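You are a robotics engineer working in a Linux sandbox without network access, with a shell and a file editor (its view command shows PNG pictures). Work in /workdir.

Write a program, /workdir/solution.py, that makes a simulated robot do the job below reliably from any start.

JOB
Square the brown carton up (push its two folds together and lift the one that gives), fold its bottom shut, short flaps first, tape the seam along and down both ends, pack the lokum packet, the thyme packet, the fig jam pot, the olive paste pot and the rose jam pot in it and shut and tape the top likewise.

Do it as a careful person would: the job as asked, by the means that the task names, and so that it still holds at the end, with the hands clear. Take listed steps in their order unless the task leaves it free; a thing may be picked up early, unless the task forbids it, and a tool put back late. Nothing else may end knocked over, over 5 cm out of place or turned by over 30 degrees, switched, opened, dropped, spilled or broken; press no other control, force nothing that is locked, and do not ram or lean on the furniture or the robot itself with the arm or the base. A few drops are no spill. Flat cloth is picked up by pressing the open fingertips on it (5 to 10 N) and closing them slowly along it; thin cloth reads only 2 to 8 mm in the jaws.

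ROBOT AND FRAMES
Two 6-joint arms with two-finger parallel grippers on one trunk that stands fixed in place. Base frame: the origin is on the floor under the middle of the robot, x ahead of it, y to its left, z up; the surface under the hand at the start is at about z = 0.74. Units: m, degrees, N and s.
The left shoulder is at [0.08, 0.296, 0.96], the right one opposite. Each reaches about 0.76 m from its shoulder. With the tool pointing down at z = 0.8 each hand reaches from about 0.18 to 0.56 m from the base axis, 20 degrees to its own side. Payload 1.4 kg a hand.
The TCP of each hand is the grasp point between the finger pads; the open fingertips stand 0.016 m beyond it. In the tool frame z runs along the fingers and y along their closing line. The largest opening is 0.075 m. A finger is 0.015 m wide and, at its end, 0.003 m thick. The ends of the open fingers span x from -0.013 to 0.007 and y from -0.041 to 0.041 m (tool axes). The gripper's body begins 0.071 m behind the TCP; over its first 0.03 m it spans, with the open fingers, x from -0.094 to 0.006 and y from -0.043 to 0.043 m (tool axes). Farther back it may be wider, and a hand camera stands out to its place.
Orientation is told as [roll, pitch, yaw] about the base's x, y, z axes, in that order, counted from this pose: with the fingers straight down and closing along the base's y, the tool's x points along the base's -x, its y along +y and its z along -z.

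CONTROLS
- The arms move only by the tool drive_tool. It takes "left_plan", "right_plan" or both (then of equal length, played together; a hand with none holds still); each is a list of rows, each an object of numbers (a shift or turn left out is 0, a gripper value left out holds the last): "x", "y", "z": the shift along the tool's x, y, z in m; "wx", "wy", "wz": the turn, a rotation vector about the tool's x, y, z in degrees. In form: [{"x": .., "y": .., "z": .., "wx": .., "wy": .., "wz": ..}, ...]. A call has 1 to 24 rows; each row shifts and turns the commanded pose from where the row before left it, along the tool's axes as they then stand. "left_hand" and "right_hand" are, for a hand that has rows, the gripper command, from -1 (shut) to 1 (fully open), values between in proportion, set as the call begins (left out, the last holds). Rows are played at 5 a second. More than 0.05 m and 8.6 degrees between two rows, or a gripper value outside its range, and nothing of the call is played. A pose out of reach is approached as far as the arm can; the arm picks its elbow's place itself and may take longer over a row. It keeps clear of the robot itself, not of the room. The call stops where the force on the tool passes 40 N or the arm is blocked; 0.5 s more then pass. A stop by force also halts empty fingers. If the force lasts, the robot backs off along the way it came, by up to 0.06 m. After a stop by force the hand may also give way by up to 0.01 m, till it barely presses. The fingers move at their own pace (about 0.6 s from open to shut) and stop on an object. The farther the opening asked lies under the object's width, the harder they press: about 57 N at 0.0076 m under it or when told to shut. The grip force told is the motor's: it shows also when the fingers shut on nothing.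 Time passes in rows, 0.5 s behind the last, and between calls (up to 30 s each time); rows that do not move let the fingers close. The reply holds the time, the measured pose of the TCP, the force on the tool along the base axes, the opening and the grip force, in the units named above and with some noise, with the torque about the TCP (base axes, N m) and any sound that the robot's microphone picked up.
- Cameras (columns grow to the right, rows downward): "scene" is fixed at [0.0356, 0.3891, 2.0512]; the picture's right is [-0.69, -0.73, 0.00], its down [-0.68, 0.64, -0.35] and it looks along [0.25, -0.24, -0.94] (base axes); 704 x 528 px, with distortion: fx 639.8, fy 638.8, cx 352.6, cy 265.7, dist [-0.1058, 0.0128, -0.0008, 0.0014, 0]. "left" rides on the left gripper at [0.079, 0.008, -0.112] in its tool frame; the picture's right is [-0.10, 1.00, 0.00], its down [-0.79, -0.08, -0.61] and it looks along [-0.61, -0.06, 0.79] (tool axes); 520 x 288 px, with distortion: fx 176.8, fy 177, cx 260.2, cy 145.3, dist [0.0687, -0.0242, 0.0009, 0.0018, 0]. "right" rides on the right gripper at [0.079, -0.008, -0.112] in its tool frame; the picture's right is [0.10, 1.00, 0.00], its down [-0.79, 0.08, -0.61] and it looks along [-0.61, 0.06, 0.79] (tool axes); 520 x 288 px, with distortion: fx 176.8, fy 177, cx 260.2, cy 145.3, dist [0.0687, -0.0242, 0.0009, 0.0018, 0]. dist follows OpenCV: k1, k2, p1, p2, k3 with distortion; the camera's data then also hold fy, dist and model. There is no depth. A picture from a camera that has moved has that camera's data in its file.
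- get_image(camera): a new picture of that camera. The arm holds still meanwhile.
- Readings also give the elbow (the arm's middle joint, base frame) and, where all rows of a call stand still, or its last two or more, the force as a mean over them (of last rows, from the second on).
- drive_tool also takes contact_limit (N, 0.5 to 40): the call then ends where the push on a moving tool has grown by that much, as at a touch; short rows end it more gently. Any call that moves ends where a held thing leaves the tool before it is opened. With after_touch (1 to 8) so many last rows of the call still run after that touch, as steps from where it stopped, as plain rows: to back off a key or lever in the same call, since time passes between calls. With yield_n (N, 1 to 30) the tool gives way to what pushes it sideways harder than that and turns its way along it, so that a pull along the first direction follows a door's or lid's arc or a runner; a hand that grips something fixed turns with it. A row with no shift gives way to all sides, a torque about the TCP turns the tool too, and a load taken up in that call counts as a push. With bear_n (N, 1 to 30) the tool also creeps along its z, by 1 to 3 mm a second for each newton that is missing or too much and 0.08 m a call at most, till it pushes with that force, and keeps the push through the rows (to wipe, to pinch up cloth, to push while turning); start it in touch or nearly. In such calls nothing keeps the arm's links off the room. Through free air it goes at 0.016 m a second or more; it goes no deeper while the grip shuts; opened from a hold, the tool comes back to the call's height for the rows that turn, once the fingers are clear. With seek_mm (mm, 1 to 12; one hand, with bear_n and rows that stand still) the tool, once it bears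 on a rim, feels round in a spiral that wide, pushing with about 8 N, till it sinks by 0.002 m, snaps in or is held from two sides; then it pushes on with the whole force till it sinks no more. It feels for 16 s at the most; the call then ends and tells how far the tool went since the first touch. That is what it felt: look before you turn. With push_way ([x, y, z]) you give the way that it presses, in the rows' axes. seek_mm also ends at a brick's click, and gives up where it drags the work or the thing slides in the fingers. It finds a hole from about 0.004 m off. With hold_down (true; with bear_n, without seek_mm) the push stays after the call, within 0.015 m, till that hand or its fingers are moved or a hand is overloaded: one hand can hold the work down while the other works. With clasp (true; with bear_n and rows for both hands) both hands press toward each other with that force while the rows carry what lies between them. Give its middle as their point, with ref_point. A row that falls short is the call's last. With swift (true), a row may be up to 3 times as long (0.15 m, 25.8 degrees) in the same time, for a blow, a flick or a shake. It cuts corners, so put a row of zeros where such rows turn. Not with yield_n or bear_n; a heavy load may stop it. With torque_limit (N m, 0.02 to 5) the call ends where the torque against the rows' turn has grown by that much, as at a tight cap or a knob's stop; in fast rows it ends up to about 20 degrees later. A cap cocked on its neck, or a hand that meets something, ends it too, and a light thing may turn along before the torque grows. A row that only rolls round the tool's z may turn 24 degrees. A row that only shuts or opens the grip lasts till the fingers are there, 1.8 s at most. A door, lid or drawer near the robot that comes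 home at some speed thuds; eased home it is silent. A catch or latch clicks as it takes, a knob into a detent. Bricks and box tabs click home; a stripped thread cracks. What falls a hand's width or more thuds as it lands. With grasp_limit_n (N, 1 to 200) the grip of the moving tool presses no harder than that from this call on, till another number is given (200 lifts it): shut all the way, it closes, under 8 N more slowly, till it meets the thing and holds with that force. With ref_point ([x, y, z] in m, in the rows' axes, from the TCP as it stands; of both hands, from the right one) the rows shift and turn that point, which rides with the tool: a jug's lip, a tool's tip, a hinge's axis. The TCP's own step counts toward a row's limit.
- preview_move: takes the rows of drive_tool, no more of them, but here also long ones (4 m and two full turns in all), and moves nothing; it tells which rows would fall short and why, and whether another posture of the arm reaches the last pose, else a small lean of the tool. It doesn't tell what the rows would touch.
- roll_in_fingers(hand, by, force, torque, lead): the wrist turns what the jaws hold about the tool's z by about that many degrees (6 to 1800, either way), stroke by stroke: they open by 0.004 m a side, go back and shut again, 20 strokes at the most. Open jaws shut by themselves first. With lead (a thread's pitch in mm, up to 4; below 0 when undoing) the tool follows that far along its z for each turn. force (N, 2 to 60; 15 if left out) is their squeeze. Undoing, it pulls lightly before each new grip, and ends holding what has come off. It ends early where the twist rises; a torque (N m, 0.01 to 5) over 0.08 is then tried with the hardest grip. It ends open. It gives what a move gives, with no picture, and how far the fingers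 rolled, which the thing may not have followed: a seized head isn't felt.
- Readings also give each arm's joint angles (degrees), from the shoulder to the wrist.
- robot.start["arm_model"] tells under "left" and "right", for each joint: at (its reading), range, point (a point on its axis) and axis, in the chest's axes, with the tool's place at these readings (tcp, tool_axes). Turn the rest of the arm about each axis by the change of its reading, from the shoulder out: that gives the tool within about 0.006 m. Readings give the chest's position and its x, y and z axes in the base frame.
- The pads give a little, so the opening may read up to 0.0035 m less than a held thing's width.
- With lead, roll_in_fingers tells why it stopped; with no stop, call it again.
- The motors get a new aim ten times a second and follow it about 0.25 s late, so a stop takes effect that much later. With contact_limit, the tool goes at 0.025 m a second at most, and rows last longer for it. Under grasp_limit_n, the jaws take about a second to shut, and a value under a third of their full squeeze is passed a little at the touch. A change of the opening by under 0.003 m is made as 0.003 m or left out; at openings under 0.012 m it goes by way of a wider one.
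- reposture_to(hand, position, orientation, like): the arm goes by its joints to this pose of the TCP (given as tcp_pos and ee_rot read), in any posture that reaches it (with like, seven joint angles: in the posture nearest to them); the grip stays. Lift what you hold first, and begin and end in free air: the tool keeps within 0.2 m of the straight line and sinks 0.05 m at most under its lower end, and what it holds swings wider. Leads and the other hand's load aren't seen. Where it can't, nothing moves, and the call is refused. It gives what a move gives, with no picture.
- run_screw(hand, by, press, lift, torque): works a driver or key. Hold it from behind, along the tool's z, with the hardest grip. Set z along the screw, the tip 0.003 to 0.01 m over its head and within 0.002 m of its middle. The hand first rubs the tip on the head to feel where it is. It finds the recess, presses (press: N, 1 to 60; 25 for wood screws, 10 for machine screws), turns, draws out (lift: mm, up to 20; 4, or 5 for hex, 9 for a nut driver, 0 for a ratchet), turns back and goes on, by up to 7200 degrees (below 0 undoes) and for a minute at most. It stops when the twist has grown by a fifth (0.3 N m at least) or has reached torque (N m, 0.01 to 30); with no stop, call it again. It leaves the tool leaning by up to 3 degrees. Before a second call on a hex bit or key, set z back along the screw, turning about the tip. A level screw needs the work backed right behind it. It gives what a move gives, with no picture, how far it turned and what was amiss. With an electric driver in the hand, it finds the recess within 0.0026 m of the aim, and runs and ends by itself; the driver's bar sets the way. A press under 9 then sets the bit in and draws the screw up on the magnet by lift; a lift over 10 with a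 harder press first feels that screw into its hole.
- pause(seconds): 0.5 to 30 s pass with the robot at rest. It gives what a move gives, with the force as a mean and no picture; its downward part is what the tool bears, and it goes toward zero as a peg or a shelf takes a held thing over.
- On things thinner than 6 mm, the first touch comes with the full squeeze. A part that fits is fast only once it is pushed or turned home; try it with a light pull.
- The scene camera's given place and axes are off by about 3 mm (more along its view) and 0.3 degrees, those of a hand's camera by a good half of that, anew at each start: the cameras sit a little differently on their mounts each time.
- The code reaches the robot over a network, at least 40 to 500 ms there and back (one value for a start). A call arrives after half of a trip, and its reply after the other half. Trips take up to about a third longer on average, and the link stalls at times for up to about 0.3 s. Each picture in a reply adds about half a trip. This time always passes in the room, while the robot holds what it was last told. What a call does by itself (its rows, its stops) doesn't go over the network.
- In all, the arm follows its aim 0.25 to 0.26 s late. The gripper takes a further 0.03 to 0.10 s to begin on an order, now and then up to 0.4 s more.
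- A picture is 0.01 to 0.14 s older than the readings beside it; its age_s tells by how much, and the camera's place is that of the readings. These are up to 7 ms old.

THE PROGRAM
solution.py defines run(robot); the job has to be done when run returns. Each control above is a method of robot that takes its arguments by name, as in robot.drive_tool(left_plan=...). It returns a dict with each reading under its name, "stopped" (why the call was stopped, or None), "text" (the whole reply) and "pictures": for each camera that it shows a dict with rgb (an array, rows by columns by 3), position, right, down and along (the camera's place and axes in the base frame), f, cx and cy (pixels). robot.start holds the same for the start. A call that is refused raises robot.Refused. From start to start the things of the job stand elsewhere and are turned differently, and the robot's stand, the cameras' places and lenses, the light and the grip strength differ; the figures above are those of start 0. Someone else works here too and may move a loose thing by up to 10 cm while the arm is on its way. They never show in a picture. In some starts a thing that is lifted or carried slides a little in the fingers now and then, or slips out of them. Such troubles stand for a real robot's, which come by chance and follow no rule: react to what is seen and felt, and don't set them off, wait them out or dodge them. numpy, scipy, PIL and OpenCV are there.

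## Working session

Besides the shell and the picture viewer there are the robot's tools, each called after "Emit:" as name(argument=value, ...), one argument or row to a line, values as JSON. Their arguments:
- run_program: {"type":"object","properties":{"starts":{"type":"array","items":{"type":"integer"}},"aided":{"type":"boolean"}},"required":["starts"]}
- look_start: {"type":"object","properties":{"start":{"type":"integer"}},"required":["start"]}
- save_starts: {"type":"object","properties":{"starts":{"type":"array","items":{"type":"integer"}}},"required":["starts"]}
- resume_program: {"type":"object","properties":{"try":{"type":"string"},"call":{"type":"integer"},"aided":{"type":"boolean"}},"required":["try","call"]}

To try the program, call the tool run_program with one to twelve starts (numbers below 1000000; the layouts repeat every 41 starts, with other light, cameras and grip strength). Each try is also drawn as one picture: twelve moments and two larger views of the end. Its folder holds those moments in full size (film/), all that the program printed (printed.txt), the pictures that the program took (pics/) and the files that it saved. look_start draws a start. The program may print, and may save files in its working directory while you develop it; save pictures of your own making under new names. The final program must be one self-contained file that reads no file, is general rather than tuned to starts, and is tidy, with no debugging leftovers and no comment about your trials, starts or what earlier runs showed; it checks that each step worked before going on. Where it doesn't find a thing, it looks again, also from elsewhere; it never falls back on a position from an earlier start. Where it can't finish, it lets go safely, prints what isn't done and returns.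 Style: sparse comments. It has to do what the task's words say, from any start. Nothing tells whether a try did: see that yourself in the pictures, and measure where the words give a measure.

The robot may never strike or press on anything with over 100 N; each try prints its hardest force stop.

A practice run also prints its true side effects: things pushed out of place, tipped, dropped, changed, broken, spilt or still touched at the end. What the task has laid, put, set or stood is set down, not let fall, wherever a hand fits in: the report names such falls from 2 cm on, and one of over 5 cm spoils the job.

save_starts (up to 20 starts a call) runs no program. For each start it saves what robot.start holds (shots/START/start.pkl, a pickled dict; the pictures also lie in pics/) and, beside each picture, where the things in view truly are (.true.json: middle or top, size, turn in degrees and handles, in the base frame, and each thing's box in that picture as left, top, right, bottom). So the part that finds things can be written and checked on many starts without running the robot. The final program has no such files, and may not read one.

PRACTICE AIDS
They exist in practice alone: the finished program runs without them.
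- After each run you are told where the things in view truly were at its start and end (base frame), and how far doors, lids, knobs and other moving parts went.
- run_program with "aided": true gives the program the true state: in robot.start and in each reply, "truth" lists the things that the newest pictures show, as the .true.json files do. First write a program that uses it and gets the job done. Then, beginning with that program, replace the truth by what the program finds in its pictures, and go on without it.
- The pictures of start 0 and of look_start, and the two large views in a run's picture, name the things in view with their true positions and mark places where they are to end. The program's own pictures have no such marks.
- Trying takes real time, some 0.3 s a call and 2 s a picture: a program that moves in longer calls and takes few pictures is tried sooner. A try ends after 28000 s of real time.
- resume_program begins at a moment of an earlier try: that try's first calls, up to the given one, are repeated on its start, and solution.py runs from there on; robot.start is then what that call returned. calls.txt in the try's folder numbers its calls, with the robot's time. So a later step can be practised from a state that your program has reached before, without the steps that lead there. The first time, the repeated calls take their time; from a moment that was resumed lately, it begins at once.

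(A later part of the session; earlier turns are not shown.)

```bash
cd /workdir; ls -la; wc -l *.py
```

```text
total 328
drwxr-xr-x 11 agent agent  4096 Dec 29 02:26 .
drwxr-xr-x 22 root  root   4096 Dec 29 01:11 ..
drwxr-xr-x  2 agent agent  4096 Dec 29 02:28 __pycache__
-rw-r--r--  1 agent agent  6285 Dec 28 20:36 base.py
drwxr-xr-x  2 agent agent  4096 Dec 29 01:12 cal
-rw-r--r--  1 agent agent  2858 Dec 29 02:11 carton.py
-rw-r--r--  1 agent agent  1468 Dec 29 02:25 carton_old.py
-rw-r--r--  1 agent agent 13735 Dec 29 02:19 core.py
-rw-r--r--  1 agent agent  2190 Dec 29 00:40 dev.py
-rw-r--r--  1 agent agent  5471 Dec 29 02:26 devjob.py
-rw-r--r--  1 agent agent  4238 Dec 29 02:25 dry.py
-rw-r--r--  1 agent agent  7287 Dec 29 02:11 eyes.py
-rw-r--r--  1 agent agent  3739 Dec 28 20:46 fitflat.py
-rw-r--r--  1 agent agent  3431 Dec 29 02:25 harness.py
-rw-r--r--  1 agent agent 33144 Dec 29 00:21 job.py
-rw-r--r--  1 agent agent  1137 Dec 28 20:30 kin.py
-rw-r--r--  1 agent agent  7089 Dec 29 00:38 lab.py
-rw-r--r--  1 agent agent  8973 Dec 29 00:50 layouts.pkl
drwxr-xr-x  2 agent agent  4096 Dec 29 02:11 old
drwxr-xr-x  2 agent agent  4096 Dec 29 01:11 pics
-rw-r--r--  1 agent agent  4415 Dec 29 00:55 plan.py
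-rw-r--r--  1 agent agent 42448 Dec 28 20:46 poseerr.pkl
-rw-r--r--  1 agent agent  1060 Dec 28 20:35 pv.py
-rw-r--r--  1 agent agent  4069 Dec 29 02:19 room.py
drwxr-xr-x 68 agent agent  4096 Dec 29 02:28 runs
drwxr-xr-x 42 agent agent  4096 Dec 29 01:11 shots
-rw-r--r--  1 agent agent 14155 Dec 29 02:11 sight.py
-rw-r--r--  1 agent agent   799 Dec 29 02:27 solution.py
drwxr-xr-x  3 agent agent  4096 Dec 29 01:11 start0
-rw-r--r--  1 agent agent 26772 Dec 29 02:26 steps.py
drwxr-xr-x  2 agent agent  4096 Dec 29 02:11 t
-rw-r--r--  1 agent agent  1279 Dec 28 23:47 t.py
-rw-r--r--  1 agent agent  9980 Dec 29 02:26 table.py
-rw-r--r--  1 agent agent  1255 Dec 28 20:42 truecam.py
drwxr-xr-x  2 agent agent  4096 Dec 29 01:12 v
-rw-r--r--  1 agent agent 12181 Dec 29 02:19 work.py
   140 base.py
    57 carton.py
    31 carton_old.py
   378 core.py
    41 dev.py
    81 devjob.py
    67 dry.py
   133 eyes.py
    63 fitflat.py
    61 harness.py
   481 job.py
    26 kin.py
   121 lab.py
    97 plan.py
    20 pv.py
    97 room.py
   278 sight.py
    16 solution.py
   480 steps.py
    27 t.py
   175 table.py
    25 truecam.py
   222 work.py
  3117 total
```

```bash
cd /workdir; cat core.py carton.py
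```

```text
from functools import lru_cache, partial
from itertools import product

import numpy as np
import cv2
from scipy import ndimage as ndi
from scipy.optimize import least_squares
from scipy.spatial.transform import Rotation

X, Y, Z = np.eye(3)
TABLE = 0.74
SIDE = {'left': 1, 'right': -1}


class Trouble(Exception):
    pass


def V(*a):
    return np.array(a, float)


def unit(v):
    return np.asarray(v, float) / np.linalg.norm(v)


def sind(a):
    return np.sin(np.radians(a))


def cosd(a):
    return np.cos(np.radians(a))


def wrap(a, period=360):
    return (a + period / 2) % period - period / 2


def heading(v):
    return np.degrees(np.arctan2(v[1], v[0]))


def turn(v):
    return cv2.Rodrigues(np.radians(np.asarray(v, float)))[0]


def turn_of(R):
    return Rotation.from_matrix(R).as_rotvec(degrees=True)


def rx(a):
    c, s = cosd(a), sind(a)
    return np.array([[1, 0, 0], [0, c, -s], [0, s, c]])


def ry(a):
    c, s = cosd(a), sind(a)
    return np.array([[c, 0, s], [0, 1, 0], [-s, 0, c]])


def rz(a):
    c, s = cosd(a), sind(a)
    return np.array([[c, -s, 0], [s, c, 0], [0, 0, 1]])


def axes(z, x=None, y=None):
    z = unit(z)
    if y is None:
        y = np.cross(z, x)
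    y = unit(y - z * np.dot(y, z))
    return np.column_stack([np.cross(y, z), y, z])


class Pose:
    def __init__(self, p=(0, 0, 0), R=np.eye(3)):
        self.p, self.R = np.array(p, float), np.array(R, float)

    def __matmul__(self, other):
        if isinstance(other, Pose):
            return Pose(self.p + self.R @ other.p, self.R @ other.R)
        return np.asarray(other, float) @ self.R.T + self.p

    def __add__(self, shift):
        return Pose(self.p + shift, self.R)

    def __sub__(self, shift):
        return Pose(self.p - shift, self.R)

    @property
    def yaw(self):
        return heading(self.R[:, 0])

    def inv(self):
        return Pose(-self.R.T @ self.p, self.R.T)

    def toward(self, other, t):
        return Pose(self.p + t * (other.p - self.p), self.R @ turn(t * turn_of(self.R.T @ other.R)))

    def gap(self, other):
        return np.linalg.norm(self.p - other.p), np.linalg.norm(turn_of(self.R.T @ other.R))


# ---------------------------------------------------------------- arms

DOWN = np.diag([-1.0, 1.0, -1.0])
TIP = V(-0.003, 0, 0.016)
WRIST_TO_TCP = V(0.044, 0, 0.1664)
UPPER, FORE = 0.264, V(0.245, 0, 0.06)
LOW, HIGH = V(-148, -88, 2, -88, 2, -118), V(173, 118, 175, 88, 178, 118)
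STIFFNESS = V(80, 80, 80, 10, 10, 10)
FRICTION = V(0.35, 0.6, 0.45, 0.42, 0.5, 0.42)
WEIGHTS = V(14.4, 9.6, 4.6, 3.9, 7.8)
FLEX, PLAY, LAG = V(0, 0.045, 0.01, 0.27, 0.25, 0.27), V(0, 0, 0, 0.17, 0.13, 0.1), V(0.15, 0.05, 0, 0, 0.05, 0.04)
# Joint offsets, the base's tilt and shift, and the camera's turn and shift on its mount.
ARM_SPREAD = V(0.7, 1, 1, 4, 2, 2, 0.5, 0.5, 0.012, 0.008, 0.008, 0.17, 0.17, 0.17, 0.002, 0.002, 0.002)


def leaning(azimuth, lean):
    """The tool pointing down and, by the lean, toward the azimuth, with the camera underneath."""
    return rz(azimuth) @ ry(-lean) @ DOWN


def tip_at(p, R, tip=TIP):
    return Pose(p - R @ tip, R)


def chain(hand, q):
    """The tool's pose, and each joint's point and axis."""
    s = SIDE[hand]
    A = rz(-s * q[0])
    base = V(0.06, 0.3 * s, 0.96)
    shoulder = base + 0.02 * A[:, 0]
    elbow = shoulder + A @ ry(q[1]) @ V(0, 0, UPPER)
    knuckle = elbow + A @ ry(q[1] + q[2] - 90) @ FORE
    B = A @ ry(q[1] + q[2] + q[3] - 180)
    wrist = knuckle - 0.074 * B[:, 2]
    R = B @ rx(s * (q[4] - 90)) @ rz(s * q[5]) @ DOWN
    points = np.array([base, shoulder, elbow, knuckle, wrist, wrist])
    spins = np.array([-s * Z, A[:, 1], A[:, 1], A[:, 1], s * B[:, 0], -s * R[:, 2]])
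    return Pose(wrist + R @ WRIST_TO_TCP, R), points, spins


def forward(hand, q):
    return chain(hand, q)[0]


def solve(hand, pose):
    """The joint angles for a pose, and the degrees left to the nearest limit."""
    s = SIDE[hand]
    w = pose.p - pose.R @ WRIST_TO_TCP - V(0.06, 0.3 * s, 0.96)
    swing = heading(w)
    M = rz(-swing) @ pose.R @ DOWN
    pitch = np.degrees(np.arctan2(M[0, 2], M[2, 2]))
    lean = -np.degrees(np.arcsin(np.clip(M[1, 2], -1, 1)))
    roll = np.degrees(np.arctan2(M[1, 0], M[1, 1]))
    r = np.hypot(w[0], w[1]) - 0.02 + 0.074 * sind(pitch)
    h = w[2] + 0.074 * cosd(pitch)
    d, fore = np.hypot(r, h), np.linalg.norm(FORE)

    def corner(a, b, c):
        return np.degrees(np.arccos(np.clip((a * a + b * b - c * c) / (2 * a * b), -1, 1)))

    elbow = 180 - corner(UPPER, fore, d) + heading(FORE[[0, 2]])
    shoulder = np.degrees(np.arctan2(r, h)) - corner(UPPER, d, fore)
    q = V(-s * swing, shoulder, elbow, wrap(pitch + 180 - shoulder - elbow), 90 + s * lean, s * roll)
    return q, min((q - LOW).min(), (HIGH - q).min(), (0.509 - d) * 500)


def torques(hand, q, force, at=TIP):
    pose, points, spins = chain(hand, q)
    return np.cross(spins, pose @ at - points) @ force


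def own_weight(hand, q):
    pose, points, spins = chain(hand, q)
    centres = np.vstack([(points[1:4] + points[2:5]) / 2, points[4], pose @ V(-0.04, 0, -0.09)])
    levers = centres[:, None] - points
    return WEIGHTS @ (np.tri(5, 6, 1) * (spins[:, 1] * levers[..., 0] - spins[:, 0] * levers[..., 1]))


class Aim:
    """A true pose of the tool, with the force that its point `at` is to exert."""

    def __init__(self, pose, force=(0, 0, 0), at=TIP):
        self.pose, self.force, self.at = pose, np.array(force, float), at


class Arm:
    def __init__(self, hand):
        self.hand = hand
        self.errors = np.zeros(len(ARM_SPREAD))
        self.foot = V(0.06, 0.3 * SIDE[hand], 0.96)
        self.base = Pose()
        self.q = self.load = None
        self.lag = np.zeros(6)
        self.aim = Aim(Pose())

    def calibrate(self, errors):
        self.errors = errors
        self.base = Pose(self.foot + errors[8:11], turn([*errors[6:8], 0])) @ Pose(-self.foot)

    def read(self, reply):
        rot = Rotation.from_euler('xyz', reply[self.hand + '_ee_rot'], degrees=True).as_matrix()
        self.said = Pose(reply[self.hand + '_tcp_pos'], rot @ DOWN)
        q = np.delete(np.array(reply[self.hand + '_joint angles'], float), 2)
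        if self.q is not None:
            self.lag = np.clip(self.lag + q - self.q, -LAG, LAG)
        self.q = q
        self.width = reply[self.hand + '_gripper_width']
        self.felt = np.array(reply[self.hand + '_ft_force'])

    def solve(self, pose):
        return solve(self.hand, self.base.inv() @ pose)[0]

    def forward(self, q):
        return self.base @ forward(self.hand, q)

    def effort(self, q, aim):
        """The joints' torques for the aim's force and for what the hand holds."""
        torque = torques(self.hand, q, aim.force, aim.at)
        return torque + torques(self.hand, q, self.load[0] * Z, self.load[1]) if self.load else torque

    def give(self, q, effort):
        """How far the links stand off the motors under load."""
        torque = own_weight(self.hand, q) - effort
        return FLEX * torque + PLAY * np.tanh(torque / 0.1)

    @property
    def joints(self):
        return self.q + self.errors[:6] - self.lag + self.give(self.q, self.effort(self.q, self.aim))

    @property
    def pose(self):
        return self.forward(self.joints)

    @property
    def tip(self):
        return self.pose @ TIP

    def rebase(self):
        """Takes the present pose as the aim."""
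        self.aim = Aim(Pose())
        self.aim = Aim(self.pose)
        self.wanted = self.q.copy()

    def restart(self):
        self.rebase()
        self.sent = self.said
        self.drag, self.trim = np.zeros((2, 6))

    def lack(self):
        """The force that the hand still lacks to be at its aim."""
        pose, points, spins = chain(self.hand, self.joints)
        J = np.cross(spins, pose @ self.aim.at - points)
        miss = self.aim.pose @ self.aim.at - self.pose @ self.aim.at
        return np.linalg.solve(J.T @ (J / STIFFNESS[:, None]) + 3e-4 * np.eye(3), miss)

    def command(self, aim, wanted, drag):
        """The motors' pose for an aim: offsets, friction and give are allowed for."""
        true = self.solve(aim.pose)
        effort = self.effort(true, aim)
        q = true - self.errors[:6] - self.give(true, effort)
        drag = np.clip(drag + 2 * (q - wanted), -FRICTION, FRICTION)
        motors = np.clip(q + drag + self.trim + np.degrees(effort / STIFFNESS), LOW + 0.5, HIGH - 0.5)
        motors[2] = max(motors[2], 31)
        return forward(self.hand, motors), q, drag

    def room(self, pose):
        """Degrees left to the nearest limit."""
        q, room = solve(self.hand, self.base.inv() @ pose)
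        q = q - self.errors[:6]
        return min(room + 3, (q - LOW).min(), (HIGH - q).min(), (q[2] - 31) / 2)


def row(a, b):
    step = a.inv() @ b
    return dict(zip(('x', 'y', 'z', 'wx', 'wy', 'wz'), map(float, np.r_[step.p, turn_of(step.R)])))


class Rig:
    def __init__(self, robot):
        self.robot = robot
        self.arms = {hand: Arm(hand) for hand in SIDE}
        self.left, self.right = self.arms['left'], self.arms['right']
        self.take(robot.start)
        for arm in self.arms.values():
            arm.restart()

    def take(self, reply):
        self.reply = reply
        for arm in self.arms.values():
            arm.read(reply)

    def between(self, hand, a, b, t, joints):
        if joints:
            arm = self.arms[hand]
            pose = arm.forward((1 - t) * arm.solve(a.pose) + t * arm.solve(b.pose))
        else:
            pose = a.pose.toward(b.pose, t)
        return Aim(pose, a.force + t * (b.force - a.force), b.at if b.force.any() else a.at)

    def move(self, left=None, right=None, speed=0.15, spin=35, joints=False, wait=0, grip=None, **options):
        """Takes the hands through their aims, both in step. False if the robot stopped short."""
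        ways = {hand: [a if isinstance(a, Aim) else Aim(a) for a in (way if isinstance(way, list) else [way])]
                for hand, way in (('left', left), ('right', right)) if way is not None}
        state = {hand: (self.arms[hand].aim, self.arms[hand].sent, self.arms[hand].wanted, self.arms[hand].drag)
                 for hand in ways}
        steps = []
        for k in range(len(next(iter(ways.values())))):
            count = 1
            for hand, way in ways.items():
                shift, angle = state[hand][0].pose.gap(way[k].pose)
                push = np.linalg.norm(state[hand][0].force - way[k].force)
                count = max(count, int(np.ceil(max(5 * shift / speed, 5 * angle / spin, push / 3) - 1e-6)))
            for _ in range(12):
                now, part = state, []
                for i in range(1, count + 1):
                    new = {}
                    for hand, way in ways.items():
                        aim = self.between(hand, state[hand][0], way[k], i / count, joints)
                        new[hand] = (aim,) + self.arms[hand].command(aim, *now[hand][2:])
                    part.append(({hand: row(now[hand][1], new[hand][1]) for hand in ways}, new))
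                    worst = max(max(now[hand][1].gap(new[hand][1]) / V(0.048, 8.4)) for hand in ways)
                    now = new
                    if worst > 1:
                        break
                else:
                    break
                count = int(count * 1.3) + 1
            else:
                raise Trouble('the arm has no way there')
            steps += part
            state = now
        steps += [({hand: {'x': 0.0} for hand in ways}, state)] * wait
        size = int(np.ceil(len(steps) / np.ceil(len(steps) / 24)))
        for first in range(0, len(steps), size):
            part = steps[first:first + size]
            call = {hand + '_plan': [rows[hand] for rows, _ in part] for hand in ways}
            call.update({hand + '_hand': float(np.clip(width / 0.0375 - 1, -1, 1)) for hand, width in (grip or {}).items()})
            self.take(self.robot.drive_tool(**call, **options))
            if self.reply['stopped']:
                for hand in ways:
                    self.arms[hand].restart()
                return False
            if 'out of reach' in self.reply['text']:
                for hand in ways:
                    self.anchor(hand)
                return False
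            for hand in ways:
                arm = self.arms[hand]
                arm.aim, arm.sent, arm.wanted, arm.drag = part[-1][1][hand]
        return True

    def anchor(self, hand):
        """Makes the motors' aim known again."""
        arm = self.arms[hand]
        pose = arm.said
        rot = Rotation.from_matrix(pose.R @ DOWN).as_euler('xyz', degrees=True)
        self.take(self.robot.reposture_to(hand=hand, position=pose.p.tolist(), orientation=rot.tolist(),
                                          like=np.insert(arm.q, 2, 0).tolist()))
        arm.restart()
        arm.sent = pose

    def jaws(self, hand, width, force=None):
        options = {} if force is None else {'grasp_limit_n': force}
        self.move(**{hand: self.arms[hand].aim}, wait=3 if force is None else 6, grip={hand: width}, **options)
        return self.arms[hand].width

    def settle(self, *hands):
        """In free air: takes out what is left of the joints' error."""
        for hand in hands:
            arm = self.arms[hand]
            error = arm.wanted - arm.q
            far = np.abs(error) > 0.15
            same = np.sign(error) == np.sign(arm.drag)
            arm.trim = np.clip(arm.trim + np.where(far & same, error, 0.5 * error * far), -1.5, 1.5)
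            arm.drag = np.where(far, np.sign(error) * FRICTION, arm.drag)
        self.move(**{hand: self.arms[hand].aim for hand in hands}, wait=1)
from core import *

# ---------------------------------------------------------------- the carton

LONG, WIDE, WALL, CARD, FLAP, SLOT = 0.2, 0.14, 0.102, 0.0035, 0.071, 0.003
WALLS = ('front', 'far', 'back', 'near')


def on_table(x, y, yaw):
    return Pose((x, y, TABLE), rz(yaw))


def place_of(pose):
    return V(*pose.p[:2], pose.yaw)


class Carton:
    """Lying on its front wall, standing on its open lower flaps, or standing on its sealed bottom.

    Standing, its x runs from the front wall to the back wall and its y from the far wall to the near wall.
    Its state is its place, the angle between its walls, and how far each upper flap is folded in.
    """

    def __init__(self, stance, state):
        self.stance, self.state = stance, np.array(state, float)
        self.place, self.angle = self.state[:3], self.state[3]
        self.flaps = dict(zip(WALLS, self.state[4:]))
        self.frame = on_table(*self.place)
        if stance == 'lying':
            self.pose = self.frame @ Pose((0, 0, CARD + WIDE * sind(self.angle) / 2), ry(-90))
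        else:
            self.pose = self.frame + (WALL / 2 + (FLAP if stance == 'open' else 0.0015)) * Z
        self.rim = self.pose.p[2] + WALL / 2 - TABLE

    def but(self, place=None, angle=None, keep=None, **flaps):
        """The same with some changes; the wall to keep stays where it is."""
        place, angle = self.place if place is None else place, self.angle if angle is None else angle
        new = Carton(self.stance, [*place, angle, *{**self.flaps, **flaps}.values()])
        return new.but(new.place + (self.hinge(keep).p - new.hinge(keep).p) * V(1, 1, 0)) if keep else new

    def hinge(self, wall, end=1):
        """The crease of a wall's upper flap: x inward, y along it, z along the wall."""
        slant = V(sind(self.angle), -cosd(self.angle), 0)
        middle, inward = {'front': (-WIDE / 2 * slant, 0), 'far': (-LONG / 2 * Y, self.angle),
                          'back': (WIDE / 2 * slant, 180), 'near': (LONG / 2 * Y, self.angle + 180)}[wall]
        return self.pose @ Pose(middle + end * (WALL / 2 - 0.004 * (wall in ('far', 'near'))) * Z, rz(inward))

    def plates(self):
        """Each wall with its upper and its lower flap, as poses and half sizes."""
        boxes = []
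        for wall, length in zip(WALLS, (LONG, WIDE, LONG, WIDE)):
            upper, lower = self.hinge(wall), self.hinge(wall, -1)
            height, flap = np.linalg.norm(upper.p - lower.p), V(CARD / 2, length / 2 - SLOT, FLAP / 2)
            boxes += [(lower @ Pose((-CARD / 2, 0, height / 2)), V(CARD / 2, length / 2, height / 2)),
                      (upper @ Pose(R=ry(self.flaps[wall])) @ Pose((-CARD / 2, 0, FLAP / 2)), flap),
                      (lower @ Pose(R=ry(-90 * (self.stance == 'sealed'))) @ Pose((-CARD / 2, 0, -FLAP / 2)), flap)]
        return boxes
```

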